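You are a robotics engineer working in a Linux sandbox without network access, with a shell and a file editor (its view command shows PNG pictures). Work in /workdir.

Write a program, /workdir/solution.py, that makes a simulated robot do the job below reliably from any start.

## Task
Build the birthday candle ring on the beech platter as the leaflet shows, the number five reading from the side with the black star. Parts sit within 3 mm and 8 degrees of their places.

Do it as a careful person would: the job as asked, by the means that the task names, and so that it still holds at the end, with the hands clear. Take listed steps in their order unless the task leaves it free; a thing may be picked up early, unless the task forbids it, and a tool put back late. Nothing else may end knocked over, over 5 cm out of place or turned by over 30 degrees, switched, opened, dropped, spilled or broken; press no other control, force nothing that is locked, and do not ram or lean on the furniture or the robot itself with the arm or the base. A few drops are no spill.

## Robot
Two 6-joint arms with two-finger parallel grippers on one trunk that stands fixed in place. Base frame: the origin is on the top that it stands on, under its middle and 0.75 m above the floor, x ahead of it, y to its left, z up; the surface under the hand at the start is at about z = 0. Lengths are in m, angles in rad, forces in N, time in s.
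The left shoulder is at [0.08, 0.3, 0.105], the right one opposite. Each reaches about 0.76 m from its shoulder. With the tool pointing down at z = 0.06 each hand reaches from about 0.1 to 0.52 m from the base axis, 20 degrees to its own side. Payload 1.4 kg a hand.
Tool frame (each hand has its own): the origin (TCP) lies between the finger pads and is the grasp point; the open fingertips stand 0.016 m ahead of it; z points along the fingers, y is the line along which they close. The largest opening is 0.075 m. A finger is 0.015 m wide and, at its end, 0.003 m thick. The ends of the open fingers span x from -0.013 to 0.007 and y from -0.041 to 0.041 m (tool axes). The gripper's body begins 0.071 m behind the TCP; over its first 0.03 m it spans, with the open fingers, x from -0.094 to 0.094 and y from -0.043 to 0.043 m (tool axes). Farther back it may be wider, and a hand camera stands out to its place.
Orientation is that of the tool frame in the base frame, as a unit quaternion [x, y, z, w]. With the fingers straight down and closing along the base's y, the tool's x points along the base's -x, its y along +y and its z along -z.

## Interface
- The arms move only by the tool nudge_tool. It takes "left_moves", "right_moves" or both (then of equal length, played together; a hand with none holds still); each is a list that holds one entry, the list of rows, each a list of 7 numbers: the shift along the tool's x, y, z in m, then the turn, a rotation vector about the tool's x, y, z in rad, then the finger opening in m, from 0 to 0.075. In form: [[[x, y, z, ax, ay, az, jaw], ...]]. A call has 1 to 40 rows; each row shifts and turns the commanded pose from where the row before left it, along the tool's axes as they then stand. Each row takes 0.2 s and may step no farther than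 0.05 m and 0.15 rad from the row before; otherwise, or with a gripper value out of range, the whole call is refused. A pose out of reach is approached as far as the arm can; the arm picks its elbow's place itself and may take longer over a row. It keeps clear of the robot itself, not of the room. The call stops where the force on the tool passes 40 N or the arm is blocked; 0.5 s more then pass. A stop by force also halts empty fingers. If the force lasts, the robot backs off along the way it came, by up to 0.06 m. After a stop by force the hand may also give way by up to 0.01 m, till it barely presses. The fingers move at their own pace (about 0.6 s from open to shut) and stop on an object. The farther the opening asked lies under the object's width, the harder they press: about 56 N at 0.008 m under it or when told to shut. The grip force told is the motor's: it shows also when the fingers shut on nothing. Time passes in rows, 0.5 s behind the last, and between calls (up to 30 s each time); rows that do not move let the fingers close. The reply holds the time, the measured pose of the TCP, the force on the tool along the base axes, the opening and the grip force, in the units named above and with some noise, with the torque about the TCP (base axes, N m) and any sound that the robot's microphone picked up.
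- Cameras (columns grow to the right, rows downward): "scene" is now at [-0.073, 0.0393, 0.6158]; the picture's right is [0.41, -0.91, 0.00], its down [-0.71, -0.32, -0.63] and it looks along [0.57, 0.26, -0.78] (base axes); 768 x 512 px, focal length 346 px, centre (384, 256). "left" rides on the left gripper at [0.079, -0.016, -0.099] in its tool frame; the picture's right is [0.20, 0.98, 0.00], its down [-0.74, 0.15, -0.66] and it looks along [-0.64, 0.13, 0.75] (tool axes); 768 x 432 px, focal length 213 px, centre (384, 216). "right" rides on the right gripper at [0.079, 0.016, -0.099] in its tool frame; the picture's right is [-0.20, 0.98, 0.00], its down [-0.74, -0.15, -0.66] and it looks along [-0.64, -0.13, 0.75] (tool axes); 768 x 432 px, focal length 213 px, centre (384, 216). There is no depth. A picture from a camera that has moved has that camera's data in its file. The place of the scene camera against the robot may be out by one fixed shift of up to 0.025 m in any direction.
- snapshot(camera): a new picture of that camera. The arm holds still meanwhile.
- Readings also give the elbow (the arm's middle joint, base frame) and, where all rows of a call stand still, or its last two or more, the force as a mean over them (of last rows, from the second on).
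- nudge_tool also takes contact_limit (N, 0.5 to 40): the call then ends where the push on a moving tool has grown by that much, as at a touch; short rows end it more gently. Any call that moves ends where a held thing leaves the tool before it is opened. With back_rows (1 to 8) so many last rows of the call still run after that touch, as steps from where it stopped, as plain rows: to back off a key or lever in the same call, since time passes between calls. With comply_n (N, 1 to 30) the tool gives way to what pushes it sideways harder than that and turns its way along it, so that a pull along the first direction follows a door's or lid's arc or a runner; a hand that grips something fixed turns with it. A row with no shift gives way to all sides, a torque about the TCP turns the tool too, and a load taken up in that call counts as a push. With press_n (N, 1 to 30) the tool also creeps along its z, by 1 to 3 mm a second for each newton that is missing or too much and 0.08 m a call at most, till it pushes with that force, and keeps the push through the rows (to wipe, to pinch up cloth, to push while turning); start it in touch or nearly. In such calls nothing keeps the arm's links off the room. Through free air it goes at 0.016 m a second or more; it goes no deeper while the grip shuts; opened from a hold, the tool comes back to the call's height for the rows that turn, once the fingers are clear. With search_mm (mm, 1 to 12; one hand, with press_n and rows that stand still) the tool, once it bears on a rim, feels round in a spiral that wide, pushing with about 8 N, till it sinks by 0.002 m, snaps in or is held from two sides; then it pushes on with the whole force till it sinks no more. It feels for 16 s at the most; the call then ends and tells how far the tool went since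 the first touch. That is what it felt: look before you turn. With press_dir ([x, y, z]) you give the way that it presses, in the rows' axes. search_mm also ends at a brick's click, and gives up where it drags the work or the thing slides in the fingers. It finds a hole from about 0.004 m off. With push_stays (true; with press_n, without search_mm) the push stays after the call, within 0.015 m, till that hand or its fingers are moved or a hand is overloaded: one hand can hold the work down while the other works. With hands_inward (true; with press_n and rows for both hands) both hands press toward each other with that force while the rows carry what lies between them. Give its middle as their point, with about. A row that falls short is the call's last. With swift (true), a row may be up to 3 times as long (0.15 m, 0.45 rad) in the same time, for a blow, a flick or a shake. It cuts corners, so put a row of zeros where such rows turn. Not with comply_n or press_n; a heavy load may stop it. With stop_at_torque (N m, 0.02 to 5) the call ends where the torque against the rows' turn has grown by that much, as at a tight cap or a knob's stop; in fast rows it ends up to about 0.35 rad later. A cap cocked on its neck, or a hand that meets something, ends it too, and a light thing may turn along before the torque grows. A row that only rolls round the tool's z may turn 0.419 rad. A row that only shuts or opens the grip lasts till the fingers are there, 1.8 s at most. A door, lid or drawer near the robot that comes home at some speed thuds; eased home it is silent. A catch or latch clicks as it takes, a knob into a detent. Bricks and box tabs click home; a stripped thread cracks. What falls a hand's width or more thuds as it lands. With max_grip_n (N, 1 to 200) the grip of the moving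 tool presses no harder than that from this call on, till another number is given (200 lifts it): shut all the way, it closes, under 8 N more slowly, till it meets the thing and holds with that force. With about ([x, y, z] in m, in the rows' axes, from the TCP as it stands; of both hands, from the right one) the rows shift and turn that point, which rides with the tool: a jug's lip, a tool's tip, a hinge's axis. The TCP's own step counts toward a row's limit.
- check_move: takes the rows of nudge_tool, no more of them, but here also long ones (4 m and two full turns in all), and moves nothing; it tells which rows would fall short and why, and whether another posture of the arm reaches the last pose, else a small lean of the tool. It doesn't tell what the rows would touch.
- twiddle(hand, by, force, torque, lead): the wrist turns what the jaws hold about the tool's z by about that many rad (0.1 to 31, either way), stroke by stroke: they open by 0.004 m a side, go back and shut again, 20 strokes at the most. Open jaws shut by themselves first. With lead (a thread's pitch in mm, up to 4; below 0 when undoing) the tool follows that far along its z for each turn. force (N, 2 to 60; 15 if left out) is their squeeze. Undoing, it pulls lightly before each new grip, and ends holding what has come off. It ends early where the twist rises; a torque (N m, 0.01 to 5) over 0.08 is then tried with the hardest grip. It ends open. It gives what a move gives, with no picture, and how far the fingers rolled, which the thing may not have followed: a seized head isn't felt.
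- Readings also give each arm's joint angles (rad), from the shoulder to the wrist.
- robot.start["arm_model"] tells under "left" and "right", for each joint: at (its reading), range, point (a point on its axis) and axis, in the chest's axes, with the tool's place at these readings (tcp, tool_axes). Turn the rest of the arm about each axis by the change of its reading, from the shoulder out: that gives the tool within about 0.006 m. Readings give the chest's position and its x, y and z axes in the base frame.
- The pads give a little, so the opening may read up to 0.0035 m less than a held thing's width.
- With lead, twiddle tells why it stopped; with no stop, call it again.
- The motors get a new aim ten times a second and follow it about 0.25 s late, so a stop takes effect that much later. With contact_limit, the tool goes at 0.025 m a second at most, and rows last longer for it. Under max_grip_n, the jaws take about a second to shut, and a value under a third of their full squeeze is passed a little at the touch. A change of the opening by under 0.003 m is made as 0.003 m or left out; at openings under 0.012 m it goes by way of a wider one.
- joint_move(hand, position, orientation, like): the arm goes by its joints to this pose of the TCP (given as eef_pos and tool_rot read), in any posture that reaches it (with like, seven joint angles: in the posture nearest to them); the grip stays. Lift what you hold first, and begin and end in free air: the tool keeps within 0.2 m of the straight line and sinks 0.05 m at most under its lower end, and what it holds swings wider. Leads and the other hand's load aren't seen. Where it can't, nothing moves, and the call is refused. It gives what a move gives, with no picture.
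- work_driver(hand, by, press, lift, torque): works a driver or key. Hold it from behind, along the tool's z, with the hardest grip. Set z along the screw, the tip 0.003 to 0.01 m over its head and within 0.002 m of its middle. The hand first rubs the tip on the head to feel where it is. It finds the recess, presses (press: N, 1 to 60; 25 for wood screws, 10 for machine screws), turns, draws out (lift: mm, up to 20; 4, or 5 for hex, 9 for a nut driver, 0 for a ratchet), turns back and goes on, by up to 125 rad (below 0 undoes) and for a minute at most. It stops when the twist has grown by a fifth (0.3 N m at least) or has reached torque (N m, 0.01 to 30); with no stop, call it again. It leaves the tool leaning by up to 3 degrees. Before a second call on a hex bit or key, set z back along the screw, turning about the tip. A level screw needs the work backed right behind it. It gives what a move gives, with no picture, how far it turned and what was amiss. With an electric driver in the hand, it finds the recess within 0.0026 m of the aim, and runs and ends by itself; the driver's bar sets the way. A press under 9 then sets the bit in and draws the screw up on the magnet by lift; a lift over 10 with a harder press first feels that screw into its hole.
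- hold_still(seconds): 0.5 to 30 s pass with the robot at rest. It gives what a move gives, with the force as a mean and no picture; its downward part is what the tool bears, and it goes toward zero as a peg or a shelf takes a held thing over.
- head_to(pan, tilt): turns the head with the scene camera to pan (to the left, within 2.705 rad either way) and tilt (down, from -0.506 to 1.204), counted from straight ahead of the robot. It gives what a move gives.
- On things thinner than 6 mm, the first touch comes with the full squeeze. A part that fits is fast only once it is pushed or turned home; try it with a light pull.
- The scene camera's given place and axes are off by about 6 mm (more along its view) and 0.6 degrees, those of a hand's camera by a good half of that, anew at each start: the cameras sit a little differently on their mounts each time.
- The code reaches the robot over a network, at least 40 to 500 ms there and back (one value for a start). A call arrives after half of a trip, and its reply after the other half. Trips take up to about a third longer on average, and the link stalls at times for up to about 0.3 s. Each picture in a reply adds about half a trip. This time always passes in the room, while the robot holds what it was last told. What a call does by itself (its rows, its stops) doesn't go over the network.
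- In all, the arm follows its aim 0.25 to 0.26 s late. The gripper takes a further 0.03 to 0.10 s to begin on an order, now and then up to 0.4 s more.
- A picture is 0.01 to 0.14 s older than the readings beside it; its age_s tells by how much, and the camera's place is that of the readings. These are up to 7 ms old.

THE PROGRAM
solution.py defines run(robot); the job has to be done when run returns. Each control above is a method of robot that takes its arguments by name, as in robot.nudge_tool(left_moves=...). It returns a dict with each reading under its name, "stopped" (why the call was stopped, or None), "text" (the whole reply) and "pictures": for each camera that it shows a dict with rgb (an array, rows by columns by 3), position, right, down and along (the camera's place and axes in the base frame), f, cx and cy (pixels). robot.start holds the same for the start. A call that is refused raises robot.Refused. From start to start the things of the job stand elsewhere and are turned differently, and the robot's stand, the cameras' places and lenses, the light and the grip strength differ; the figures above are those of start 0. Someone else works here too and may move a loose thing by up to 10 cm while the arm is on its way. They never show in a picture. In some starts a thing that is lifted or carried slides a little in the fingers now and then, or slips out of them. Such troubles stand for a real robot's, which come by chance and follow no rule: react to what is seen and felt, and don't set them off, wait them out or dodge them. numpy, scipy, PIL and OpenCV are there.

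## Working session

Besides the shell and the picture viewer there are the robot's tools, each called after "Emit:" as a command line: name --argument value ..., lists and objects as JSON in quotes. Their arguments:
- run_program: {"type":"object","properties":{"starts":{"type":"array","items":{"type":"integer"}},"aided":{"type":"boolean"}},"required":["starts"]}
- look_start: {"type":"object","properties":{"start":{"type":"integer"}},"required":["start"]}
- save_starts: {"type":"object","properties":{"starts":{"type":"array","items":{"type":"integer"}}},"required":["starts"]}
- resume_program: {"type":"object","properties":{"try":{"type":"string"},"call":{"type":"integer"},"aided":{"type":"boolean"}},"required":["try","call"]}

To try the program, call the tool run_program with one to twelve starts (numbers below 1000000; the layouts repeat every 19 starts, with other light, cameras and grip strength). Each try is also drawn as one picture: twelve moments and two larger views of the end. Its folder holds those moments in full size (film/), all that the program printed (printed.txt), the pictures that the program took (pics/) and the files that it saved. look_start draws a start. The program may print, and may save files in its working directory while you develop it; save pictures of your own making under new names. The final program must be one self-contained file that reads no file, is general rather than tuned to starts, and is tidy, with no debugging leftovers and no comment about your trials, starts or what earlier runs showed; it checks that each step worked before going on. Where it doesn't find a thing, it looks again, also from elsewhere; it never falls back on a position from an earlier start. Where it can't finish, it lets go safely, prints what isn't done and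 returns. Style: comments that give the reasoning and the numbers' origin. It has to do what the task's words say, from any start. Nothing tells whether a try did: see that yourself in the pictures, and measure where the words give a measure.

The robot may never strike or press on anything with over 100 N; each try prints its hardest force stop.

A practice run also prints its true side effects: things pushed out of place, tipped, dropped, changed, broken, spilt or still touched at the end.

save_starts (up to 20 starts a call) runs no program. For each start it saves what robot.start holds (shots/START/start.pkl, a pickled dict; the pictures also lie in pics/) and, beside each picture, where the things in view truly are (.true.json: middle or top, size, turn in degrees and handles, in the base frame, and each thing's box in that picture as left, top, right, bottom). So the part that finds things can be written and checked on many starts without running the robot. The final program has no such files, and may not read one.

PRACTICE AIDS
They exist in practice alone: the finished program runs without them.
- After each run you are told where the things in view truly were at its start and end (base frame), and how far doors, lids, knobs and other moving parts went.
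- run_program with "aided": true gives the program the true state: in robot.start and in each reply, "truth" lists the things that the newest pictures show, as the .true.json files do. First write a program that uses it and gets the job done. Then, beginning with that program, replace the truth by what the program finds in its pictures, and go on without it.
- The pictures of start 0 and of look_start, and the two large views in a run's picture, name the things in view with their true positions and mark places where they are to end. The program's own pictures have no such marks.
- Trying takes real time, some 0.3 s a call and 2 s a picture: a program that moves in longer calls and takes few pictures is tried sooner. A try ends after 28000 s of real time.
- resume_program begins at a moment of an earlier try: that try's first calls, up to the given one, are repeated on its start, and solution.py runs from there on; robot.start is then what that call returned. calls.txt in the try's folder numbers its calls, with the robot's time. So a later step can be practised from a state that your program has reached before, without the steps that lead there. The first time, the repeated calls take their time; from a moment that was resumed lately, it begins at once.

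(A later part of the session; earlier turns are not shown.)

```bash
cd /workdir && cat src/50_calibration.py src/60_arm.py src/70_planning.py
```

```text
# ======================================================================================
# Calibration. The motors' readings are off by a fixed angle in each joint and by a sag
# that grows with the joint's load, and each camera sits a little off on its mount. Every
# picture of the kit shows where the camera truly is, and a Kalman filter learns the rest.
# ======================================================================================

LINK_MASSES = [(1, 1.4, (0, 0, 0.13)), (2, 1.0, (0, 0, 0.13)), (3, 0.45, (0, 0, -0.05)), (4, 0.4, (0, 0, 0)),
               (5, 0.7, (0, 0, -0.07))]   # frame, kg, centre: rough, as the filter scales the sag anyway


BACKLASH = 0.003   # rad either way, in the swing joint: the only long lever that gravity doesn't hold to one side


def joint_loads(hand, q):
    """The torque (N m) of gravity about each joint."""
    frames, loads = arm_frames(hand, q), np.zeros(np.shape(q))
    for link, mass, centre in LINK_MASSES:
        point = frames[link][..., :3, :3] @ centre + frames[link][..., :3, 3]
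        for joint in range(1, min(link, 4) + 1):
            lever, axis = point - frames[joint][..., :3, 3], frames[joint][..., :3, 0 if joint == 4 else 1]
            loads[..., joint] += 9.81 * mass * (lever[..., 0] * axis[..., 1] - lever[..., 1] * axis[..., 0])
    return loads


class Calibration:
    """State: the step of the arm's base from its first estimate in the kit's frame, six joint offsets,
    six sags (rad for each N m) and the step of the camera from its nominal mount."""

    def __init__(self, hand, base):
        sag = np.array([0, 0.05, 0.13, 0.5, 0.6, 0]) * DEG
        self.hand, self.first_base, self.state = hand, level(*base[:2, 3], 0, yaw_of(base)), np.r_[np.zeros(12), sag, np.zeros(6)]
        self.slack = 0.0   # where the swing joint stands within its backlash
        # Standard deviations after the data sheet: wrists off by some degrees, cameras by some mm.
        self.covariance = np.diag(np.r_[15 * MM, 15 * MM, 4 * MM, np.array([0.5, 0.7, 1, 0.7, 0.7, 0.7, 3, 3, 3]) * DEG,
                                        0.6 * sag + 1e-6, [3.5 * MM] * 3, [0.3 * DEG] * 3] ** 2)

    def base(self):
        return nudged(self.first_base, self.state[:6])

    def mount(self):
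        return nudged(MOUNT[self.hand], self.state[18:])

    def joint_errors(self, q):
        return self.state[6:12] + self.state[12:18] * joint_loads(self.hand, q) + (self.slack, 0, 0, 0, 0, 0)

    def frames(self, q):
        """Where links and tool truly are, in the kit's frame, when the joints read q."""
        base = self.base()
        return [base @ frame for frame in arm_frames(self.hand, q + self.joint_errors(q))]

    def joints(self, T):
        """The readings at which the tool truly is at T."""
        true = joints_for(self.hand, inv(self.base()) @ T)
        return true - self.joint_errors(true - self.state[6:12])

    def room(self, q):
        """The limits hold for the readings and for the true angles alike."""
        return np.minimum(joint_room(q), joint_room(q + self.joint_errors(q)) + 0.03)

    def camera(self, q):
        return self.frames(q)[-1] @ self.mount()

    def expect(self, model):
        """A pose that follows from the state, and its steps for each unit of the state."""
        now, state, columns = model(), self.state, []
        for change in np.eye(len(state)) * 1e-5:
            self.state = state + change
            columns.append(step_to(now, model()) / 1e-5)
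        self.state = state
        return now, np.array(columns).T

    def learn(self, expected, rates, measured, noise):
        gain = self.covariance @ rates.T @ np.linalg.inv(rates @ self.covariance @ rates.T + noise)
        self.state = self.state + gain @ step_to(expected, measured)
        self.covariance = self.covariance - gain @ rates @ self.covariance


# ======================================================================================
# Moving an arm
# ======================================================================================

class Trouble(Exception):
    """A step didn't go as planned; the part is looked for and tried again."""


class Contact(Trouble):
    def __init__(self):
        super().__init__("the hand met something")


FAR = 0.02              # more room than this is as good as any
TALLEST = 0.095         # a candle in its rack, with the wick
ROOM_ON_THE_WAY = 0.012  # the tool trails its command, which cuts corners by about this much
JOINT_SPARE = 0.05      # rad that plans keep from the limits, for corrections
STIFFNESS = 3 / MM       # newtons for each metre that the command lies below what the tool touches
TOUCH = 10              # N; lower contact limits are set off by the joints' friction
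PARKED = {"left": np.array([1.6, -0.25, 1.5, 1.48, 0, 0]), "right": np.array([-1.6, -0.25, 1.5, 1.48, 0, 0])}


class Arm:
    """Every move is reckoned from the pose that was last read. The command differs from that by no more
    than friction holds back (1 to 2 mm), so errors don't add up, whatever a stop has done to the command."""

    def __init__(self, cell, hand):
        self.cell, self.hand, self.calibration = cell, hand, Calibration(hand, np.eye(4))
        self.jaw, self.held, self.plan, self.grip = OPEN, None, None, None   # grip: the held part's pose in the tool's frame
        self.trim = np.zeros(6)   # what the last picture showed beyond the calibration; holds nearby only
        self.q, self.pictures, self.cast, self.squeezing = np.zeros(6), 0, np.zeros(2), False

    def read_joints(self, q):
        """The arm stays behind while the swing motor crosses its backlash."""
        self.calibration.slack = np.clip(self.calibration.slack - (q[0] - self.q[0]), -BACKLASH, BACKLASH)
        self.q = q

    def read(self, reply):
        self.read_joints(joints_for(self.hand, read_pose(reply, self.hand)))
        self.gap, self.force = reply[self.hand + "_finger_gap"], np.array(reply[self.hand + "_contact_force"])

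    @property
    def other(self):
        return self.cell.arms[self is self.cell.arms[0]]

    @property
    def tool(self):
        return nudged(self.calibration.frames(self.q)[-1], self.trim)

    def joints(self, T):
        return self.calibration.joints(T)

    def balls(self, q, jaw, load=None):
        """The links' balls and the hand's, with those of a load (given in the tool's frame), at joint angles q."""
        frames, hand = self.calibration.frames(q), hand_balls(self.hand, jaw)
        links = [moved_balls(frame, balls) for frame, balls in zip(frames, LINK_BALLS)]
        return links, moved_balls(frames[-1], hand if load is None else np.r_[load, hand])

    def load(self):
        if self.held:
            points = apply(self.grip, self.held.kind.skin[::12])
            return np.c_[points, np.full(len(points), 1 * MM)]

    def clearance(self, q, jaw, bodies, load=None, other=None):
        """The room that is left at each row of joint angles; other: the other arm's joint angles."""
        links, hand = self.balls(q, jaw, load)
        moving = np.concatenate([links[2], links[3], hand], 1)
        coarse = np.concatenate([hand[:, :-len(PALM_BALLS) - 1:10], hand[:, -len(PALM_BALLS) - 1:]], 1)
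        others, other_hand = self.other.balls(self.other.q if other is None else other, self.other.jaw)
        others = np.vstack([*others, other_hand[::10], other_hand[-len(PALM_BALLS) - 1:]])
        return np.min([self.cell.clearance(moving, bodies),
                       pair_clearance(coarse, np.concatenate(links[:2], 1)) + 0.005,
                       pair_clearance(np.concatenate([*links[1:], coarse], 1), others) - 0.01], axis=0)

    def send(self, poses, **options):
        """Runs through poses as the robot reads them, from where the tool is. Returns why it stopped, if it did."""
        rows = rows_along([tool_pose(self.hand, self.q), *poses], 0 if self.squeezing else self.jaw)
        for k in range(0, len(rows), 40):
            reply = self.cell.call("nudge_tool", **{self.hand + "_moves": [rows[k:k + 40]]}, **options)
            if self.held and self.gap < self.jaw - 5 * MM:   # the pads give by up to 3.5 mm
                part, self.held = self.held, None
                self.cell.lose(part)
                raise Trouble(f"the {part.kind.name} has slipped out")
            if reply["stopped"]:
                return reply["stopped"]

    def stay(self, rows, **options):
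        return self.send([tool_pose(self.hand, self.q)] * rows, **options)

    def shut(self, force):
        self.squeezing = True
        self.stay(3, max_grip_n=force)

    def open(self, opening):
        self.held, self.squeezing, self.jaw = None, False, min(opening, OPEN)
        self.stay(2)

    def press(self, force, rows, **options):
        """Goes straight down, by 3 mm a row or more, until the tool bears on something with this force."""
        below = tool_pose(self.hand, self.joints(nudged(shifted(self.tool, -0.01 * UP), -self.trim)))
        way = unit((inv(tool_pose(self.hand, self.q)) @ below)[:3, 3])
        self.stay(rows, press_n=force, press_dir=[float(v) for v in way], **options)

    def ease(self, force):
        """Takes back a push of this force."""
        self.slide(shifted(self.tool, force / STIFFNESS * UP))

    def slide(self, T, pace=0.012, **options):
        """Straight to the true pose T, at `pace` metres a row."""
        goal = self.joints(nudged(T, -self.trim))
        if joint_room(goal) < 0.005:
            raise Trouble("out of reach")
        swing = goal[0] - self.q[0]
        if abs(swing) > 0.0005:   # less is 0.2 mm at the tool, and not worth crossing the backlash for
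            goal[0] += self.calibration.slack + BACKLASH * np.sign(swing)
        return self.send(straight(tool_pose(self.hand, self.q), tool_pose(self.hand, goal), pace, 0.08)[1:], **options)

    def feel(self, T):
        """Straight to T, but no farther than a touch. A stop that friction caused lets the next call go on."""
        for _ in range(4):
            before = self.tool
            if not self.slide(T, 0.005, contact_limit=TOUCH):
                return
            if size(step_to(before, self.tool)[:3]) < 1.5 * MM:
                break
        if size(step_to(self.tool, T)[:3]) > 2 * MM:
            raise Contact()

    def miss(self, T, points):
        """How far the points (in the tool's frame) are from where they would be with the tool at T; height counts less."""
        return size((apply(T, points) - apply(self.tool, points)) * (1, 1, 0.3)).max()

    def settle(self, T, within, points=np.zeros((1, 3))):
        """Brings the tool to T. The joints stick and slip, so full corrections of under 1.5 mm would hunt about the goal."""
        for _ in range(6):
            miss, step = self.miss(T, points), step_to(self.tool, T)
            if miss < within and size(step[3:]) < 0.8 * DEG:
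                return
            if self.slide(nudged(self.tool, step * (1 if miss > 1.5 * MM else 0.7))) or self.force[2] > 1.5 * TOUCH:
                raise Contact()

    def raised(self, q, lift):
        """Joint angles with the TCP higher up. Where the joints need it, the hand tips about the TCP, in the
        arm's plane, and comes in toward the shoulder."""
        if not lift:
            return q
        tips, inward = np.mgrid[-20 * DEG:70 * DEG:2.5 * DEG, 0:0.09:0.004].reshape(2, -1)
        tool, plane = tool_pose(self.hand, q), turn(2, q[0])
        up = joints_for(self.hand, pose(tool[:3, 3] + lift * UP - inward[:, None] * plane[:, 0],
                                        plane @ turn(1, -tips) @ plane.T @ tool[:3, :3]))
        lack = np.maximum(JOINT_SPARE - joint_room(up), 0)
        return up[np.argmin(lack / 0.001 + np.abs(tips) / (30 * DEG) + inward / 0.01)]

    def path(self, stops, pace):
        """Joint angles on straight lines between the stops, close enough for rows of nudge_tool."""
        legs = []
        for a, b in zip(stops, stops[1:]):
            poses = tool_pose(self.hand, np.linspace(a, b, 9))
            steps = np.array([step_to(A, B) for A, B in zip(poses, poses[1:])])
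            count = 8 * max(size(steps[:, :3]).max() / pace, size(steps[:, 3:]).max() / (4 * pace))
            legs.append(np.linspace(a, b, int(count) + 2)[1:])
        return np.vstack(legs)

    def route(self, goal):
        """Stops on a free way to the goal: the lowest arc that is clear, else a detour by a random posture."""
        bodies, load, rng = self.cell.obstacles(), self.load(), np.random.default_rng(0)
        ends = self.clearance(np.array([self.q, goal]), self.jaw, bodies, load) - 1 * MM
        heights = (0, 0.025, 0.05, 0.08, 0.12)
        lifts = sorted(((a, b) for a in heights for b in heights),   # tight ends are best left and reached steeply
                       key=lambda pair: sum(pair) + 0.06 * np.sum((ends < ROOM_ON_THE_WAY) & (np.array(pair) == 0)))
        tips = self.calibration.frames(np.array([self.q, goal]))[-1][:, :3, 3]
        if not self.held and size((tips[0] - tips[1])[:2]) > 0.04:   # things may have been moved: over them all is safest
            lifts.insert(0, np.maximum(TALLEST + 0.03 - tips[:, 2], 0))
        for k in range(len(lifts) + 120):
            a, b = lifts[k] if k < len(lifts) else rng.uniform(0, 0.1, 2)
            vias = [self.raised(self.q, a), self.raised(goal, b)]
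            if k >= len(lifts):
                middle = (self.q + goal + PARKED[self.hand] * (0, 2, 2, 2, 0, 0)) / (2, 4, 4, 4, 4, 2)
                vias.insert(1, self.raised(np.clip(middle + rng.normal(0, 0.3, 6), JOINT_MIN, JOINT_MAX), 0.01))
            stops = [self.q, *vias, goal]
            path = self.path(stops, 0.012)
            tips = tool_pose(self.hand, path)[:, :3, 3]
            # Next to the ends there may be little room, but it has to grow on the way.
            needed = np.minimum(ends[0] + 0.12 * size(tips - tips[0]), ends[1] + 0.12 * size(tips - tips[-1]))
            if (self.clearance(path, self.jaw, bodies, load) >= np.minimum(needed, ROOM_ON_THE_WAY)).all():
                return stops
        raise Trouble("no free way")

    def travel(self, goal):
        if np.abs(goal - self.q).max() < 0.02:
            return
        stops = self.route(goal)
        self.trim = np.zeros(6)
        stopped = self.send(tool_pose(self.hand, self.path(stops, 0.024)))
        miss = step_to(tool_pose(self.hand, self.q), tool_pose(self.hand, goal))
        if stopped or size(miss[:3]) > 0.015 or size(miss[3:]) > 5 * DEG:
            raise Trouble(f"the {self.hand} arm didn't get there ({stopped})")

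    def rise(self):
        """Takes the fingertips, or what they hold, straight up to above all loose parts."""
        lift = min(TALLEST + 0.012 - self.balls(self.q, self.jaw, self.load())[1][:, 2].min(), 0.1)
        if lift > 0.005:
            self.send(tool_pose(self.hand, self.path([self.raised(self.q, h) for h in np.linspace(0, lift, 5)], 0.01)))


# ======================================================================================
# Choosing a grasp: one hold on the part has to suit both where it lies and where it goes.
# Costs are in rough units of risk; 1 is about that of working with the hand tipped by 45 degrees.
# ======================================================================================

# Where on the pads the part is taken (tool x and z, mm) and what that costs: deeper holds better.
PAD_SPOTS = ((-3, 3, 0), (-2, 8.5, 0.15), (0, 11.5, 0.4), (1, 13.5, 1.0))
PLAY = 11 * MM        # the fingers open this much wider than the part, some five times the aim's error
REGRASP_COST = 3.0


class Holds:
    """All holds on a kind of part, as poses of the tool in the part's frame."""

    def __init__(self, kind):
        rows = [(pose(np.array(point) * MM, frame @ turn(2, side) @ turn(1, angle) @ FINGERS_DOWN) @ pose((-x * MM, 0, -z * MM)),
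                 (x * MM, 0, z * MM), width * MM, cost + spot_cost)
                for point, frame, width, cost in kind.grips for side in ((0, np.pi) if kind.turns == 1 else (0,))
                for angle in np.arange(-180, 180, 7.5) * DEG for x, z, spot_cost in PAD_SPOTS]
        self.kind = kind
        self.tools, self.spots, self.widths, self.costs = (np.array(column) for column in zip(*rows))


def way_out(tools, kind, T):
    """The shift that takes the open fingers off a part at T: up, but in the plane of the pads."""
    across = tools[..., :3, 1]
    way = unit(UP - across * across[..., 2:])
    tips = apply(tools, np.array([(FINGER_FRONT, 0, 15.9), (-4.7, 0, 15.9)]) * MM)[..., 2].min(-1)
    return way * np.maximum(apply(T, kind.skin)[:, 2].max() + 8 * MM - tips, 25 * MM)[..., None]


def tool_costs(arm, tools, jaw, kind, T, bodies, slack=0.0):
    """The cost of working on the part at T with the tool at each of the poses; inf where it can't be done.
    slack: the share of the safety margins that may be used up."""
    tilts = np.pi - tilt_of(tools)
    costs = np.where(tilts < (70 + 10 * slack) * DEG, (tilts / (45 * DEG)) ** 2, np.inf)
    k = np.flatnonzero(costs < np.inf)
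    out = way_out(tools[k], kind, T)
    q = np.array([arm.joints(shifted(tools[k], share * out)) for share in (0, 0.5, 1)])
    room = arm.calibration.room(q).min(0)
    # Joints that are nearly in line or near a limit follow small corrections badly.
    costs[k] += np.where(room > JOINT_SPARE * (1 - slack), np.maximum(1 - room / 0.25, 0) ** 2 + 0.3 * q[0, :, 4] ** 2, np.inf)
    for mishap in arm.cell.mishaps:   # another try had better be made another way
        alike = np.einsum("nij,ij->n", tools[k, :3, :3], mishap[:3, :3]) > 1 + 2 * np.cos(20 * DEG)
        costs[k] += alike & (size(tools[k, :3, 3] - mishap[:3, 3]) < 0.04)
    q, k = q[:, costs[k] < np.inf], k[costs[k] < np.inf]
    for stage in range(3):
        if len(k):
            gap = arm.clearance(q[stage], jaw, bodies + [Body(kind.shape, T)] * (stage == 0), other=PARKED[arm.other.hand])
            free = gap > -2 * MM * slack
            costs[k] += np.where(free, np.maximum(1 - gap / (4 * MM), 0) ** 2 * (1.5 if stage == 0 else 0.5), np.inf)
            q, k = q[:, free], k[free]
    return costs


def hold_costs(arm, holds, T, bodies, wanted):
    """For each wanted hold, the least cost over the part's symmetries, and the part's pose that has it."""
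    poses = T @ holds.kind.spins
    costs = np.full((len(holds.tools), len(poses)), np.inf)
    for width in np.unique(holds.widths[wanted]):
        k = wanted & (holds.widths == width)
        tools = (poses @ holds.tools[k, None]).reshape(-1, 4, 4)
        costs[k] = tool_costs(arm, tools, width + PLAY, holds.kind, T, bodies).reshape(-1, len(poses))
    return costs.min(1), poses[costs.argmin(1)]


class Plan:
    """With this arm and hold, the part is taken at the pose `start` and put down in the place."""

    def __init__(self, cost, part, arm, holds, k, start, place):
        self.cost, self.part, self.arm, self.start, self.place = cost, part, arm, start, place
        self.hold, self.spot, self.width = holds.tools[k], holds.spots[k], holds.widths[k]


def resting_place(kind, T):
    """The pose T as a place; it is as deep as the rack's hole, if it lies in one."""
    racked = any(size((T - seat)[:3, 3]) < 3 * MM for seat in kind.seats)
    depth = height_map(T[None, :3, 3] + (0.009, 0, 0), [BOARD], 0)[0] / MM - BOARD_TOP if racked else 0
    return Place("rack" if racked else "top", kind, T, depth)


def resting_places(cell, part, bodies):
    """Where a part may be put down to be taken anew, with what that costs: its rack, or free stretches of the top."""
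    kind, places = part.kind, []
    yaws = np.arange(0, 360 / kind.turns, 45) * DEG
    for seat in kind.seats:
        if is_free(kind, seat[None], bodies)[0] and len(places) < 4:
            places += [(0.5, resting_place(kind, seat @ level(yaw=yaw))) for yaw in ((0, np.pi) if kind is FIVE else yaws)]
    spots = np.mgrid[-0.24:0.12:0.01, -0.32:0.33:0.01, 0:1].reshape(3, -1).T
    ring = np.insert(circle(1)[::3], 2, 0, axis=1) * (size((kind.shape.high - kind.shape.low)[:2]) / 2 + 0.008)
    heights = height_map((spots[:, None] + np.r_[ring, ring / 2]).reshape(-1, 3), [BOARD], 0).reshape(len(spots), -1)
    spots[:, 2] = heights[:, 0]
    spots = spots[(np.ptp(heights, axis=1) == 0) & (heights[:, 0] <= BOARD_TOP * MM)]
    room = np.min([body.distance(spots + 0.012 * UP, 0.15) for body in bodies if body is not BOARD], 0) - size(ring[0])
    for arm in cell.arms * 2 * (kind is not CANDLE):   # a candle would topple or roll
        reach = size((spots - apply(cell.base, ARM_BASE[arm.hand]))[:, :2])
        merit = np.where(room > 0.005, np.minimum(room, 0.04) - 0.25 * np.abs(reach - 0.33), -np.inf)
        if len(spots) and merit.max() > -0.05:
            spot = spots[merit.argmax()]
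            room = np.minimum(room, size(spots - spot) - 0.08)
            for k, rest in enumerate(kind.rests[:2] if kind is CUP else kind.rests):
                places += [(0 if kind in QUARTERS else 1 + (k > 0), resting_place(kind, level(*spot, yaw) @ rest))
                           for yaw in (np.arange(0, 360, 45) * DEG if k else yaws)]
    return places


def plan_move(cell, part, place, bodies, detours=True):
    """The first move of the cheapest way that brings the part to the place (None: to any resting
    place), if need be by way of one or two resting places. None if there is no way."""
    holds, arms = Holds(part.kind), cell.arms
    base = np.array([holds.costs + cell.handicap(arm) for arm in arms])

    def costs_at(T, wanted):
        return [np.array(column) for column in zip(*(hold_costs(arm, holds, T, bodies, k) for arm, k in zip(arms, wanted)))]

    def plan(costs, target):
        a, k = np.unravel_index(costs.argmin(), costs.shape)
        return Plan(costs[a, k], part, arms[a], holds, k, starts[a, k], target)

    taking, starts = costs_at(part.pose, base < np.inf)
    if taking.min() == np.inf:
        return None
    plans = [plan(base + taking + costs_at(place.pose, taking < np.inf)[0], place)] if place else []
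    if not place or detours and plans[0].cost > base.min() + 2 * REGRASP_COST:
        everywhere = base < np.inf
        ending = costs_at(place.pose, everywhere)[0] if place else None
        rests = [(cost + REGRASP_COST, rest) for cost, rest in resting_places(cell, part, bodies)
                 if size(step_to(rest.pose, part.pose) * (1, 1, 1, 0.05, 0.05, 0.05)) > 0.02]
        for wanted in ((taking < np.inf) | (ending < np.inf), everywhere) if place else (taking < np.inf,):
            there = [costs_at(rest.pose, wanted)[0] for _, rest in rests]
            onward = [cost + ((base + costs + ending).min() if place else 0) for (cost, _), costs in zip(rests, there)]
            if wanted is everywhere:
                onward = [cost + min((base + costs + other).min() + more for other, more in zip(there, onward))
                          for (cost, _), costs in zip(rests, there)]
            plans += [plan(base + taking + costs + more, rest) for costs, more, (_, rest) in zip(there, onward, rests)]
            if any(plan.cost < np.inf for plan in plans):
                break
    return min((plan for plan in plans if plan.cost < np.inf), key=lambda plan: plan.cost, default=None)
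```

```bash
cd /workdir && cat src/65_cell.py
```

```text
# ======================================================================================
# The workplace: what is known of it, and looking at it
# ======================================================================================

# Beside the board stand a chair (left) and a bowl (right); the hand stays above both.
SURROUNDINGS = Body(Shape([Prism(box(-330, 500, 425, 800), 0, 140), Prism(box(-150, 400, -800, -385), 0, 70)],
                          spacing=0.05), np.eye(4))
UNSEEN_LEAFLET = Body(LEAFLET, level(0.17, -0.05))   # until it is found, it counts as a wall behind the board
ARM_NOISE = np.linalg.inv(trust_of(0.8, 0.3))   # what the calibration leaves unexplained from pose to pose
# Where parts may lie: on and around the board.
GROUND = np.mgrid[-0.28:0.2:0.04, -0.38:0.4:0.04, 0.02:0.03].reshape(3, -1).T


def board_in(view):
    """The board's pose, but for a half turn: the wood-coloured rectangle in a top view made from the picture."""
    cell, corner = 0.005, np.array([-0.2, -0.8])
    ground = np.concatenate([np.stack(np.mgrid[:200, :380], -1) * cell + corner, np.full((200, 380, 1), BOARD_TOP * MM)], -1)
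    red, green, blue = np.moveaxis(np.log(view.sample(view.rgb, view.project(ground)) + 4.0), -1, 0)
    seen = view.shows(ground.reshape(-1, 3)).reshape(red.shape)
    warm, yellow = (c - np.median(c[seen]) for c in (red - green, green - blue))   # most of the room is grey
    wood = (warm > 0.05) & (warm < 0.4) & (yellow > 0.2) & (yellow < 0.9)
    votes, best = (np.where(wood, 1.0, -0.5) * seen).astype(np.float32), None
    offsets = np.stack(np.mgrid[-80:81, -80:81], -1) * cell
    half, middle = (BOARD.shape.high - BOARD.shape.low)[:2] / 2, BOARD.shape.middle * (1, 1, 0)
    for yaw in np.arange(-90, 90, 2) * DEG:
        outside = (np.abs(offsets @ turn(2, yaw)[:2, :2]) - half).max(-1)
        scores = cv2.filter2D(votes, -1, np.where(outside < 0, 1.0, -1.0 * (outside < 0.03)), borderType=cv2.BORDER_CONSTANT)
        if best is None or scores.max() > best[0]:
            best = scores.max(), corner + cell * np.array(np.unravel_index(scores.argmax(), scores.shape)), yaw
    return [level(*best[1], 0, best[2] + half_turn) @ pose(-middle) for half_turn in (0, np.pi)]


class Cell:
    def __init__(self, robot):
        self.robot, self.base = robot, np.eye(4)   # base: the robot's place as the head's camera tells it
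        self.arms = [Arm(self, hand) for hand in HANDS]
        self.platter = Body(PLATTER, np.eye(4))
        self.places, self.parts, self.lost = leaflet_steps(self.platter), [], []
        self.floor = TALLEST   # while parts are being looked for, the hands stay above them all
        self.leaflet, self.working = UNSEEN_LEAFLET, None
        self.mishaps = []      # poses of the tool at which something went wrong
        self.rng = np.random.default_rng(0)
        for arm in self.arms:
            arm.read(robot.start)

    def handicap(self, arm):
        """Changing arms takes time, and more so the first time."""
        return 0 if arm is self.working else 0.5 if arm.pictures else 1.5

    def call(self, control, **arguments):
        reply = getattr(self.robot, control)(**arguments)
        for arm in self.arms:
            arm.read(reply)
            if arm.held:
                arm.held.pose = arm.tool @ arm.grip
        return reply

    def bodies(self):
        return [BOARD, self.platter, *self.parts]

    def obstacles(self, *without):
        held = [arm.held for arm in self.arms]
        fixed = [BOARD, self.platter, SURROUNDINGS, self.leaflet, Body(POLE, self.base)]
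        return [body for body in fixed + self.parts if body not in without and body not in held]

    def clearance(self, balls, bodies):
        """The room left by each of a stack of sets of balls."""
        centres, radii = balls[..., :3].reshape(-1, 3), balls[..., 3].ravel()
        room = np.minimum(centres[:, 2] - radii - self.floor, FAR)
        for body in bodies:
            corners = apply(body.pose, np.array(np.meshgrid(*zip(body.shape.low, body.shape.high))).reshape(3, -1).T)
            near = np.flatnonzero(centres[:, 2] - radii < corners[:, 2].max() + FAR)
            for axis in (1, 0):
                beyond = np.abs(centres[near, axis] - corners[:, axis].mean()) - np.ptp(corners[:, axis]) / 2
                near = near[beyond < radii[near] + FAR]
            if len(near):
                room[near] = np.minimum(room[near], body.distance(centres[near], radii[near].max() + FAR) - radii[near])
        return room.reshape(balls.shape[:-1]).min(-1)

    def robot_balls(self, looking=None):
        """What hides things from the head's camera, or from that of the arm `looking`."""
        balls = []
        for arm in self.arms:
            links, hand = arm.balls(arm.q, arm.gap)
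            balls += links[:3] if arm is looking else [*links, hand[::6] + (0, 0, 0, 0.004), hand[-len(PALM_BALLS) - 1:]]
        return np.vstack(balls)

    def find_kit(self):
        """Folds both arms away from the table, then finds the board with the head's camera, turning the head if need be."""
        for arm in self.arms:
            folded = PARKED[arm.hand] * (0, 1, 1, 1, 1, 1)
            arm.send(tool_pose(arm.hand, arm.path([arm.q, folded, PARKED[arm.hand]], 0.024)))
        for pan in (None, 0.0, 0.8, -0.8):
            if pan is not None:
                self.call("head_to", pan=pan, tilt=1.0)
            picture = self.robot.snapshot(camera="scene")["pictures"]["scene"]
            camera, balls, found = camera_of(picture), self.robot_balls(), []
            for board in board_in(View(picture, camera, balls)):
                view = View(picture, inv(board) @ camera, moved_balls(inv(board), balls))
                found.append((locate_camera(view, [BOARD, self.platter], np.linalg.inv(trust_of(12, 1)), 0.6), view))
            fit, view = max(found, key=lambda pair: pair[0].support)
            if fit.support > 0.53 and fit.count > 300:
                self.base = view.camera @ inv(camera)
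                for arm in self.arms:
                    arm.calibration = Calibration(arm.hand, self.base)
                self.working = min(self.arms, key=lambda arm: size(apply(self.base, ARM_BASE[arm.hand])))
                return
        raise Trouble("the board with the platter isn't to be seen")

    def look_from_head(self):
        picture = self.robot.snapshot(camera="scene")["pictures"]["scene"]
        view = View(picture, self.base @ camera_of(picture), self.robot_balls())
        view.located = locate_camera(view, self.bodies(), np.linalg.inv(trust_of(12, 0.8)), 0.6).support > 0.45
        view.colours = Colours(view, self.bodies(), np.zeros(2))
        return view

    def look(self, arm):
        """A picture from the arm's camera, with that camera located. It trims the arm's pose and calibration,
        and parts that it shows to be gone are struck off."""
        picture = self.robot.snapshot(camera=arm.hand)["pictures"][arm.hand]
        calibration = arm.calibration
        arm.read_joints(joints_for(arm.hand, camera_of(picture) @ inv(MOUNT[arm.hand])))
        expected, rates = calibration.expect(lambda: calibration.camera(arm.q))
        view = View(picture, expected, self.robot_balls(arm), calibration.mount(), arm.gap)
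        known, covariance = arm.pictures > 2, rates @ calibration.covariance @ rates.T + 4 * ARM_NOISE
        fit = locate_camera(view, self.bodies(), covariance, 0.45 if known else 0.65, arm.held)
        view.located = fit.support > 0.4 and fit.count > 300
        if view.located:
            calibration.learn(expected, rates, fit.pose, ARM_NOISE + 9 * np.linalg.inv(fit.information + np.eye(6)))
            arm.pictures += 1
            if known:
                arm.trim = step_to(calibration.frames(arm.q)[-1], view.camera @ inv(calibration.mount()))
        else:
            view.camera = arm.tool @ calibration.mount()
        if arm.held:
            arm.held.pose = arm.tool @ arm.grip
        view.mount, view.colours = calibration.mount(), Colours(view, self.bodies(), arm.cast)
        arm.cast = view.colours.cast
        for part in [part for part in self.parts if view.located and part is not arm.held]:
            sight, paint = presence(part, view, self.bodies())
            if sight > 0.5 and paint < 0.15 and fit_part(part, [view], self.bodies(), SEATED, FINE).support < 0.25:
                self.lose(part)
        return view

    def riders(self, body):
        """The body and all that has been put on it."""
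        above = [place.part for place in self.places if place.part and place.on.part is body]
        return [body] + [rider for part in above for rider in self.riders(part)]

    def track(self, body, views, trust, reaches):
        """Fits the platter, a quarter or a cup, with what stands on it; if the fit is good, moves them all and returns True."""
        group = self.riders(body)
        sights = [(view, *view.edges_of(member, self.bodies())) for view in views for member in group]
        fit = Fit(sights, body.pose, body.pose, trust, reaches)
        if fit.support > 0.35:
            move = level(*fit.pose[:2, 3], body.pose[2, 3], yaw_of(fit.pose)) @ np.linalg.inv(body.pose)
            for member in group:
                member.pose = move @ member.pose
        return fit.support > 0.35

    def track_platter(self, views):
        return any(self.track(self.platter, views, trust_of((shift, shift, 0.02), (0.02, 0.02, shift / 2)), reaches)
                   for shift, reaches in ((1, (3,) + FINE), (10, COARSE + FINE)))

    def lose(self, part):
        """Strikes off a part whose pose is no longer known, and what stood on it."""
        if part in self.parts:
            self.parts.remove(part)
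            self.lost.append(part)
        for rider in self.riders(part)[1:]:
            self.lose(rider)
        if part.place:
            part.place.part = part.place = None

    def learn_mount(self, arm, views):
        """The fingers' outlines show how the camera sits on the hand."""
        nominal, calibration = MOUNT[arm.hand], arm.calibration
        sights = [(View({"rgb": v.rgb, "f": v.f, "cx": v.centre[0] + 0.5, "cy": v.centre[1] + 0.5}, nominal),
                   *finger_edges(nominal, v.gap)) for v in views]
        fit = Fit(sights, nominal, nominal, trust_of(3, 0.3) * len(views), (6, 5, 4, 3) + FINE)
        if fit.support > 0.4:
            expected, rates = calibration.expect(calibration.mount)
            noise = np.linalg.inv(fit.information / len(views) + np.eye(6)) + np.linalg.inv(trust_of(0.2, 0.03))
            calibration.learn(expected, rates, nominal @ inv(fit.pose) @ nominal, noise)

    def look_at(self, arm, points, weights, earlier):
        """Takes the arm to where its camera sees the most of the weighted points, from near by, from another
        side than the earlier views and with enough of the kit in the picture to locate it, and looks."""
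        q = self.rng.uniform((-2, -0.9, 0.9, 0.5, -0.7, -1.9), (2, 1.0, 2.6, 1.48, 0.7, 1.9), (6000, 6))
        tools = arm.calibration.frames(q)[-1]
        lowest = 0.11 if arm.pictures > 2 else 0.14   # uncalibrated, the tool may be 25 mm off
        usable = (tools[:, 2, 3] > lowest) & (tools[:, 2, 3] < 0.22) & (tilt_of(tools) > 130 * DEG)
        q, cameras = q[usable], tools[usable] @ MOUNT[arm.hand]

        def worth(points):
            """1 for a point seen steeply from 0.25 m or less, falling off beyond; 0 behind the hand or outside."""
            x, y, z = np.moveaxis(apply(inv(cameras), points), -1, 0)
            seen = (np.abs(x) < 1.5 * z) & (np.abs(y) < 0.9 * z) & ((y < -0.25 * z) | (np.abs(x) > 0.85 * z))
            distance = size(np.stack([x, y, z], -1))
            return seen * np.minimum(0.25 / distance, 1) ** 2 * np.minimum(1.25 * cameras[:, 2, 3:] / distance, 1)

        kit = worth(np.r_[BOARD.shape.points, PLATTER.points][::60]).mean(1)
        merit = worth(points) @ weights * np.minimum(kit / 0.3, 1) ** 2 * (1 - 0.05 * np.abs(q - arm.q).max(1))
        for view in earlier:
            merit *= 1 - 0.6 * np.exp(-(size(cameras[:, :3, 3] - view.eye) / 0.1) ** 2)
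        q = q[np.argsort(-merit)[:150]]
        for goal in q[arm.clearance(q, arm.jaw, self.obstacles(), arm.load()) > 0.015][:3]:
            try:
                arm.travel(goal)
                return self.look(arm)
            except Trouble:
                continue
        raise Trouble("no place to look from")

    def look_round(self, arm, weights, count):
        """Located views of the ground; its weights fall where it has been seen well."""
        views = []
        while sum(view.located for view in views) < count and len(views) < count + 3:
            views.append(self.look_at(arm, GROUND, weights, views))
            weights *= 1 - 0.8 * views[-1].shows(GROUND) * sharpness(views[-1], GROUND)
        return [view for view in views if view.located]

    def turn_to(self, arm, weights=None):
        """Parks the other arm. If this one hasn't worked yet, it is calibrated by looking round; returns those views."""
        if arm is not self.working:
            self.working.travel(PARKED[self.working.hand])
            self.working = arm
        if arm.pictures > 3:
            return []
        arm.jaw = OPEN
        views = self.look_round(arm, np.ones(len(GROUND)) if weights is None else weights, 5)
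        if len(views) < 4:
            raise Trouble(f"the {arm.hand} camera can't make out the board")
        self.learn_mount(arm, views)
        return views

    def missing(self):
        kinds = [place.kind for place in self.places]
        for part in self.parts:
            kinds.remove(part.kind)
        return kinds

    def search(self):
        """Looks round, first where parts were last seen and then wherever little has been seen, until all are found."""
        self.working.rise()
        self.floor, votes = TALLEST, Votes({kind.paint for kind in self.missing()})
        weights = 0.1 + np.max([size(GROUND - part.middle) < 0.13 for part in self.lost] + [0 * GROUND[:, 0]], 0)
        try:
            for attempt in range(5):
                arm = self.working
                if attempt:
                    arm = max(self.arms, key=lambda arm: weights @ np.exp(-size(GROUND - apply(self.base, ARM_BASE[arm.hand])) / 0.2))
                views = self.turn_to(arm, weights) + self.look_round(arm, weights, 3) + [self.look_from_head()]
                for view in views:
                    if view.located:
                        votes.add(view)
                self.track_platter(votes.views)
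                if self.leaflet is UNSEEN_LEAFLET:
                    self.leaflet = find_leaflet(votes.views) or UNSEEN_LEAFLET
                for kind in dict.fromkeys(self.missing()):
                    if kind.paint in votes.sums:
                        self.find(kind, votes)
                if not any(kind.paint in votes.sums for kind in self.missing()):
                    break
        finally:
            self.floor, self.lost = 0, []

    def find(self, kind, votes):
        places = [place for place in self.places if place.kind is kind and place.is_open]
        seats = [place.pose for place in places if self.lost] + kind.seats * (kind.turns > 2)
        for part in votes.find(kind, self.missing().count(kind), self.bodies(), seats):
            self.parts.append(part)
            for place in places:
                if place.takes(part.pose):
                    place.part, part.place = part, place
```

```bash
cd /workdir && cat src/80_handling.py src/90_run.py
```

```text
# ======================================================================================
# Taking a part and putting it in. Part, hole and fingers are measured in one picture from
# close by, so that the errors of the camera's own pose drop out.
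# ======================================================================================

GRIP_FORCE, WAX_GRIP_FORCE = 60, 35   # N: a hard grip keeps a tall part from pivoting; wax gets less
SEEK_FORCE, SEAT_FORCE, FIRM_FORCE = 6, 14, 27   # N: to find the hole, to seat a part, for a tight fit (up to 25 N)
HOVER = 1.5 * MM      # over the rim: so low that the way down adds little error
CARRY_HEIGHT = 0.025  # over a part's seat: clear of the deepest hole (16 mm) and of a neighbouring quarter (18 mm)


def measure(cell, part, view):
    """Fits a loose part anew. If it isn't where it was, it is struck off."""
    if part in cell.parts:
        others = [body for body in cell.bodies() if body is not part]
        trials = [Part(part.kind, part.pose) for _ in range(2)]
        fits = [refit(trial, [view], others, reaches) for trial, reaches in zip(trials, ((3, 2.5), (8, 6, 4, 3)))]
        k = int(fits[1].support > fits[0].support + 0.1)
        if fits[k].support > 0.45 or fits[k].support > 0.25 and presence(trials[k], view, others)[1] > 0.4:
            part.pose = trials[k].pose
            return
        cell.lose(part)
    raise Trouble(f"the {part.kind.name} isn't where it was")


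def in_axes(R, shift, turning):
    """trust_of for standard deviations that are given in the axes R."""
    both = np.kron(np.eye(2), R)
    return both @ trust_of(shift, turning) @ both.T


def set_grip(arm, T):
    arm.held.pose, arm.grip = T, inv(arm.tool) @ T


def fit_held(cell, arm, view, shift, pivot, reaches, standing=False):
    """Fits the held part. The flat pads centre it and square it; it can only shift between them
    (by about `shift` mm) and pivot about their closing line (by about `pivot` degrees)."""
    spot, hold = pose(arm.plan.spot), arm.plan.hold
    free = step_to(spot, arm.grip @ hold @ spot) * (1, 0, 1, 0, 1, 0)
    centre = arm.tool @ nudged(spot, free)
    pinched = Part(arm.held.kind, centre @ inv(hold @ spot))
    points, directions = view.edges_of(pinched, [body for body in cell.bodies() if body is not arm.held], 1.5)
    trust = in_axes(arm.tool[:3, :3], (shift, 0.3, shift), (0.4, pivot, 0.4))
    trust[2, 2] += standing / (0.2 * MM) ** 2
    # Neighbouring edge points err alike, so a picture is worth about 25 of them.
    fit = Fit([(view, points, directions)], centre, centre, trust * max(len(points) / 25, 1), reaches)
    fit.pose = fit.pose @ inv(hold @ spot)
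    return fit


def measure_held(cell, arm, view, standing=False):
    """One camera tells distance badly. So the grip is measured well only while the part stands at a known
    height; in the air it is merely trimmed, unless the part has clearly slid between the pads."""
    fit = fit_held(cell, arm, view, *((1, 1, (3,) + FINE) if standing else (0.2, 0.3, FINE[1:])), standing)
    slid = fit_held(cell, arm, view, 8, 20, COARSE + FINE, standing)
    if slid.support > fit.support + 0.12:
        fit = slid
    if fit.support > 0.25:
        set_grip(arm, fit.pose)


def measure_carrier(cell, place, view):
    """Fits the platter, and then the quarter or cup that the part goes into."""
    if place.on is None:
        return
    if not cell.track_platter([view]):
        raise Trouble("the platter isn't where it was")
    if place.on.part is None:
        raise Trouble(f"the {place.on.name} isn't in its place")
    if place.on.part is not cell.platter:
        cell.track(place.on.part, [view], trust_of((0.5, 0.5, 0.02), (0.02, 0.02, 0.3)), FINE[1:])


def take(cell, plan):
    arm, part, kind = plan.arm, plan.part, plan.part.kind
    cell.turn_to(arm)
    part.pose, arm.jaw = plan.start, plan.width + PLAY
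    out = way_out(part.pose @ plan.hold, kind, part.pose)
    arm.travel(arm.joints(shifted(part.pose @ plan.hold, out)))
    measure(cell, part, cell.look(arm))
    moved, tool = step_to(plan.start, part.pose), part.pose @ plan.hold
    if cell.lost or size(moved[:3]) > 6 * MM or size(moved[3:]) > 10 * DEG or \
            tool_costs(arm, tool[None], arm.jaw, kind, part.pose, cell.obstacles(part), 0.7)[0] == np.inf:
        raise Trouble("things lie otherwise than they seemed")
    arm.settle(shifted(tool, out), 1.5 * MM)
    arm.feel(tool)
    arm.settle(tool, 0.8 * MM)
    arm.shut(WAX_GRIP_FORCE if kind is CANDLE else GRIP_FORCE)
    if not -4.5 * MM < arm.gap - plan.width < 2.5 * MM:
        arm.open(plan.width + PLAY)
        arm.slide(shifted(tool, out))
        raise Trouble(f"the fingers didn't close on the {kind.name} as they should")
    arm.held, arm.plan, arm.jaw, plan.start = part, plan, plan.width, part.pose
    set_grip(arm, plan.start)
    view = cell.look(arm)
    set_grip(arm, plan.start)   # anew, as the picture has told better where the tool is
    measure_held(cell, arm, view, standing=True)
    if arm.slide(shifted(arm.tool, CARRY_HEIGHT * UP), 0.006):
        raise Trouble(f"the {kind.name} doesn't come up")


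def best_spin(cell, arm, place):
    """The cost and pose of the held part's best way to stand in the place, with the grip as it truly is."""
    poses = place.pose @ place.kind.spins
    costs = tool_costs(arm, poses @ inv(arm.grip), arm.jaw + PLAY, place.kind, poses[0], cell.obstacles(), 0.7)
    return costs.min(), poses[costs.argmin()]


class Insertion:
    """Puts the held part in a place."""

    def __init__(self, cell, arm, place):
        self.cell, self.arm, self.place, self.part, self.spin = cell, arm, place, arm.held, None

    @property
    def home(self):
        return self.place.kind.alike(self.place.pose, self.spin)

    @property
    def height(self):
        return self.part.pose[2, 3] - self.home[2, 3]

    def tool_at(self, height, aside=np.zeros(3)):
        return shifted(self.home, height * UP + aside) @ inv(self.arm.grip)

    def feet(self):
        """The two ends of what has to go in, in the tool's frame."""
        half = self.part.shape.high[1] / 2 * (self.part.kind.turns == 1)
        return apply(self.arm.grip, np.array([(0, half, 0), (0, -half, 0)]))

    def look(self):
        view = self.cell.look(self.arm)
        measure_held(self.cell, self.arm, view)
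        measure_carrier(self.cell, self.place, view)

    def approach(self):
        """To just over the rim, by way of a stop higher up that shows whether the part has slid on the way.
        A quarter comes down 4 mm outside its place, as there are only 2 mm between it and its neighbours."""
        arm = self.arm
        aside = self.place.pose[:3, 0] * 4 * MM * (self.place.kind in QUARTERS and self.place.depth > 0)
        for _ in range(3):
            cost, self.spin = best_spin(self.cell, arm, self.place)
            if cost == np.inf:
                raise Trouble(f"the {self.part.kind.name} can't be put down as it is held")
            arm.travel(arm.joints(self.tool_at(CARRY_HEIGHT, aside)))
            grip = arm.grip
            self.look()
            slid = step_to(grip, arm.grip)
            if size(slid[:3]) < 2 * MM and size(slid[3:]) < 3 * DEG:
                break
        arm.settle(self.tool_at(CARRY_HEIGHT, aside), 1 * MM, self.feet())
        arm.feel(self.tool_at(self.place.depth + 2 * HOVER, aside))

    def aim(self, aside):
        """Moves and looks in turn until the picture shows the foot over the hole, which has about 0.4 mm of
        play. A small move is good to about as much."""
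        for _ in range(3):
            self.arm.settle(self.tool_at(self.place.depth + HOVER, aside), 0.35 * MM, self.feet())
            self.look()
            if self.arm.miss(self.tool_at(self.height, aside), self.feet()) < (0.55 if self.place.depth else 2) * MM:
                return

    def push(self):
        """Presses down, gently until the part has entered; returns whether it has gone home."""
        arm, depth, force = self.arm, self.place.depth, SEEK_FORCE
        arm.press(force, 4 + int(depth / (3 * MM)))
        if self.height > max(depth - 2.5 * MM, 2.5 * MM):   # on the rim
            view = self.cell.look(arm)
            measure_carrier(self.cell, self.place, view)
            set_grip(arm, shifted(self.part.pose, min(depth - self.height, 0) * UP))
            measure_held(self.cell, arm, view, standing=True)
            if arm.miss(self.tool_at(self.height), self.feet()) < 0.7 * MM:   # its rounded end may yet slide in
                force = SEAT_FORCE
                arm.press(force, 5)
        if self.height < max(depth - 2.5 * MM, 2.5 * MM) and depth:
            for force in (SEAT_FORCE, FIRM_FORCE):
                arm.press(force, 6)
                if self.height < 0.7 * MM:
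                    break
        arm.ease(force)
        return self.height < 2 * MM

    def lift_to(self, height):
        self.arm.slide(shifted(self.arm.tool, (height - self.height) * UP), 0.004)

    def run(self):
        over_hole = False
        for attempt in range(10):
            try:
                if not over_hole:
                    self.approach()
                # If true aim doesn't do it, the aim goes round the hole in a widening spiral.
                self.aim(0.4 * MM * np.sqrt(max(attempt - 1, 0)) * turn(2, 2.4 * attempt)[:, 0])
            except Contact:
                if attempt > 2:
                    raise
                over_hole = False
                self.lift_to(CARRY_HEIGHT + 5 * MM)
                continue
            if self.push() or not self.place.depth:
                return release(self.cell, self.arm, self.place, self.home)
            over_hole = True
            self.lift_to(self.place.depth + HOVER)
        raise Trouble(f"the {self.part.kind.name} doesn't go in")


def is_seated(cell, part, place, views):
    """Whether the pictures show the part home in the place."""
    fit = fit_part(part, views, cell.bodies(), trust_of((0.3, 0.3, 3), (1, 1, 4)), (4, 3) + FINE)
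    return fit.support > 0.35 and place.takes(fit.pose)


def release(cell, arm, place, home):
    """Lets go, draws back and sees whether the part stands in the place; if that isn't sure, it is struck off."""
    part = arm.held
    arm.open(arm.jaw + PLAY)
    part.pose = home
    try:
        arm.slide(shifted(arm.tool, way_out(arm.tool, part.kind, home)), 0.008)
        view = cell.look(arm)
        if place not in cell.places:
            return measure(cell, part, view)
        measure_carrier(cell, place, view)
        if part not in cell.parts or not is_seated(cell, part, place, [view]):
            raise Trouble("it isn't seen to stand as it should")
    except Trouble:
        cell.lose(part)
        raise
    part.pose = fit_part(part, [view], cell.bodies(), trust_of((0.7, 0.7, 0.1), (0.2, 0.2, 3)), FINE).pose
    place.part, part.place = part, place


def let_go(cell, arm):
    """Frees a hand after trouble: a held part goes back to where it was or to another resting place,
    and failing that is set down just where it is."""
    part = arm.held
    if part:
        places = [(0, resting_place(part.kind, arm.plan.start))] + resting_places(cell, part, cell.obstacles())
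        for _, place in sorted(((cost + best_spin(cell, arm, place)[0], place) for cost, place in places), key=lambda p: p[0])[:3]:
            try:
                if arm.held:
                    arm.rise()
                    Insertion(cell, arm, place).run()
            except Trouble:
                continue
    if arm.held:
        arm.press(SEEK_FORCE, 30)
        arm.ease(SEEK_FORCE)
        cell.lose(part)
    if arm.squeezing:
        arm.open(arm.jaw + PLAY)
    arm.rise()


# ======================================================================================
# The job
# ======================================================================================

def choose(cell, place):
    """The next move toward filling the place: of the handiest part of its kind, or of a part that is in the way."""
    loose = [part for part in cell.parts if not part.place]
    fitting = [part for part in loose if part.kind is place.kind]
    if not fitting:
        raise Trouble(f"no {place.kind.name} is to be seen")
    skin = apply(place.pose, place.kind.skin)
    blocking = [part for part in loose if part.distance(skin, 0.01).min() < 2 * MM]
    fitting = [part for part in fitting if all(other is part for other in blocking)]
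    for detours in (False, True):
        plans = [plan_move(cell, part, place, cell.obstacles(part), detours) for part in fitting]
        plans = [plan for plan in plans if plan and (detours or plan.cost < 2 * REGRASP_COST + 1)]
        if plans:
            return min(plans, key=lambda plan: plan.cost)
    ends = [place.pose[:3, 3]] + [part.middle for part in fitting]
    for part in blocking or sorted((part for part in loose if part not in fitting),
                                   key=lambda part: size(ends - part.middle).min())[:3]:
        plan = plan_move(cell, part, None, cell.obstacles(part))
        if plan:
            return plan
    raise Trouble(f"the hands can't get at the {place.kind.name}")


def fill(cell, place):
    """One attempt at one move toward filling the place."""
    try:
        if cell.lost or not any(part.kind is place.kind and not part.place for part in cell.parts):
            return cell.search()
        plan = choose(cell, place)
        take(cell, plan)
        Insertion(cell, plan.arm, plan.place).run()
    except Trouble as trouble:
        print(f"{place.name}: {trouble}")
        cell.mishaps.append(cell.working.tool)
        let_go(cell, cell.working)


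def inspect(cell):
    """Looks at the finished ring from three sides and strikes off what isn't seen in its place."""
    cell.working.rise()
    views = cell.look_round(cell.working, 1.0 * (size((GROUND - cell.platter.middle)[:, :2]) < 0.12), 3)
    if not cell.track_platter(views):
        raise Trouble("the ring can't be checked")
    for place in cell.places:
        if place.part and not is_seated(cell, place.part, place, views):
            cell.lose(place.part)


def build(cell):
    """Fills the places in their order, going back to any whose part has come out again."""
    attempts = {place: 0 for place in cell.places}
    cell.find_kit()
    while True:
        if all(place.part for place in cell.places):
            inspect(cell)
        place = next((place for place in cell.places if not place.part), None)
        if place is None or attempts[place] == 12:
            return
        attempts[place] += 1
        fill(cell, place)


def run(robot):
    cell = Cell(robot)
    try:
        build(cell)
        cell.working.travel(PARKED[cell.working.hand])
    except (Trouble, robot.Refused) as trouble:
        print("stopped:", trouble)
    undone = [place.name for place in cell.places if not place.part]
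    print("not done: " + ", ".join(undone) if undone else "the ring is built")
```

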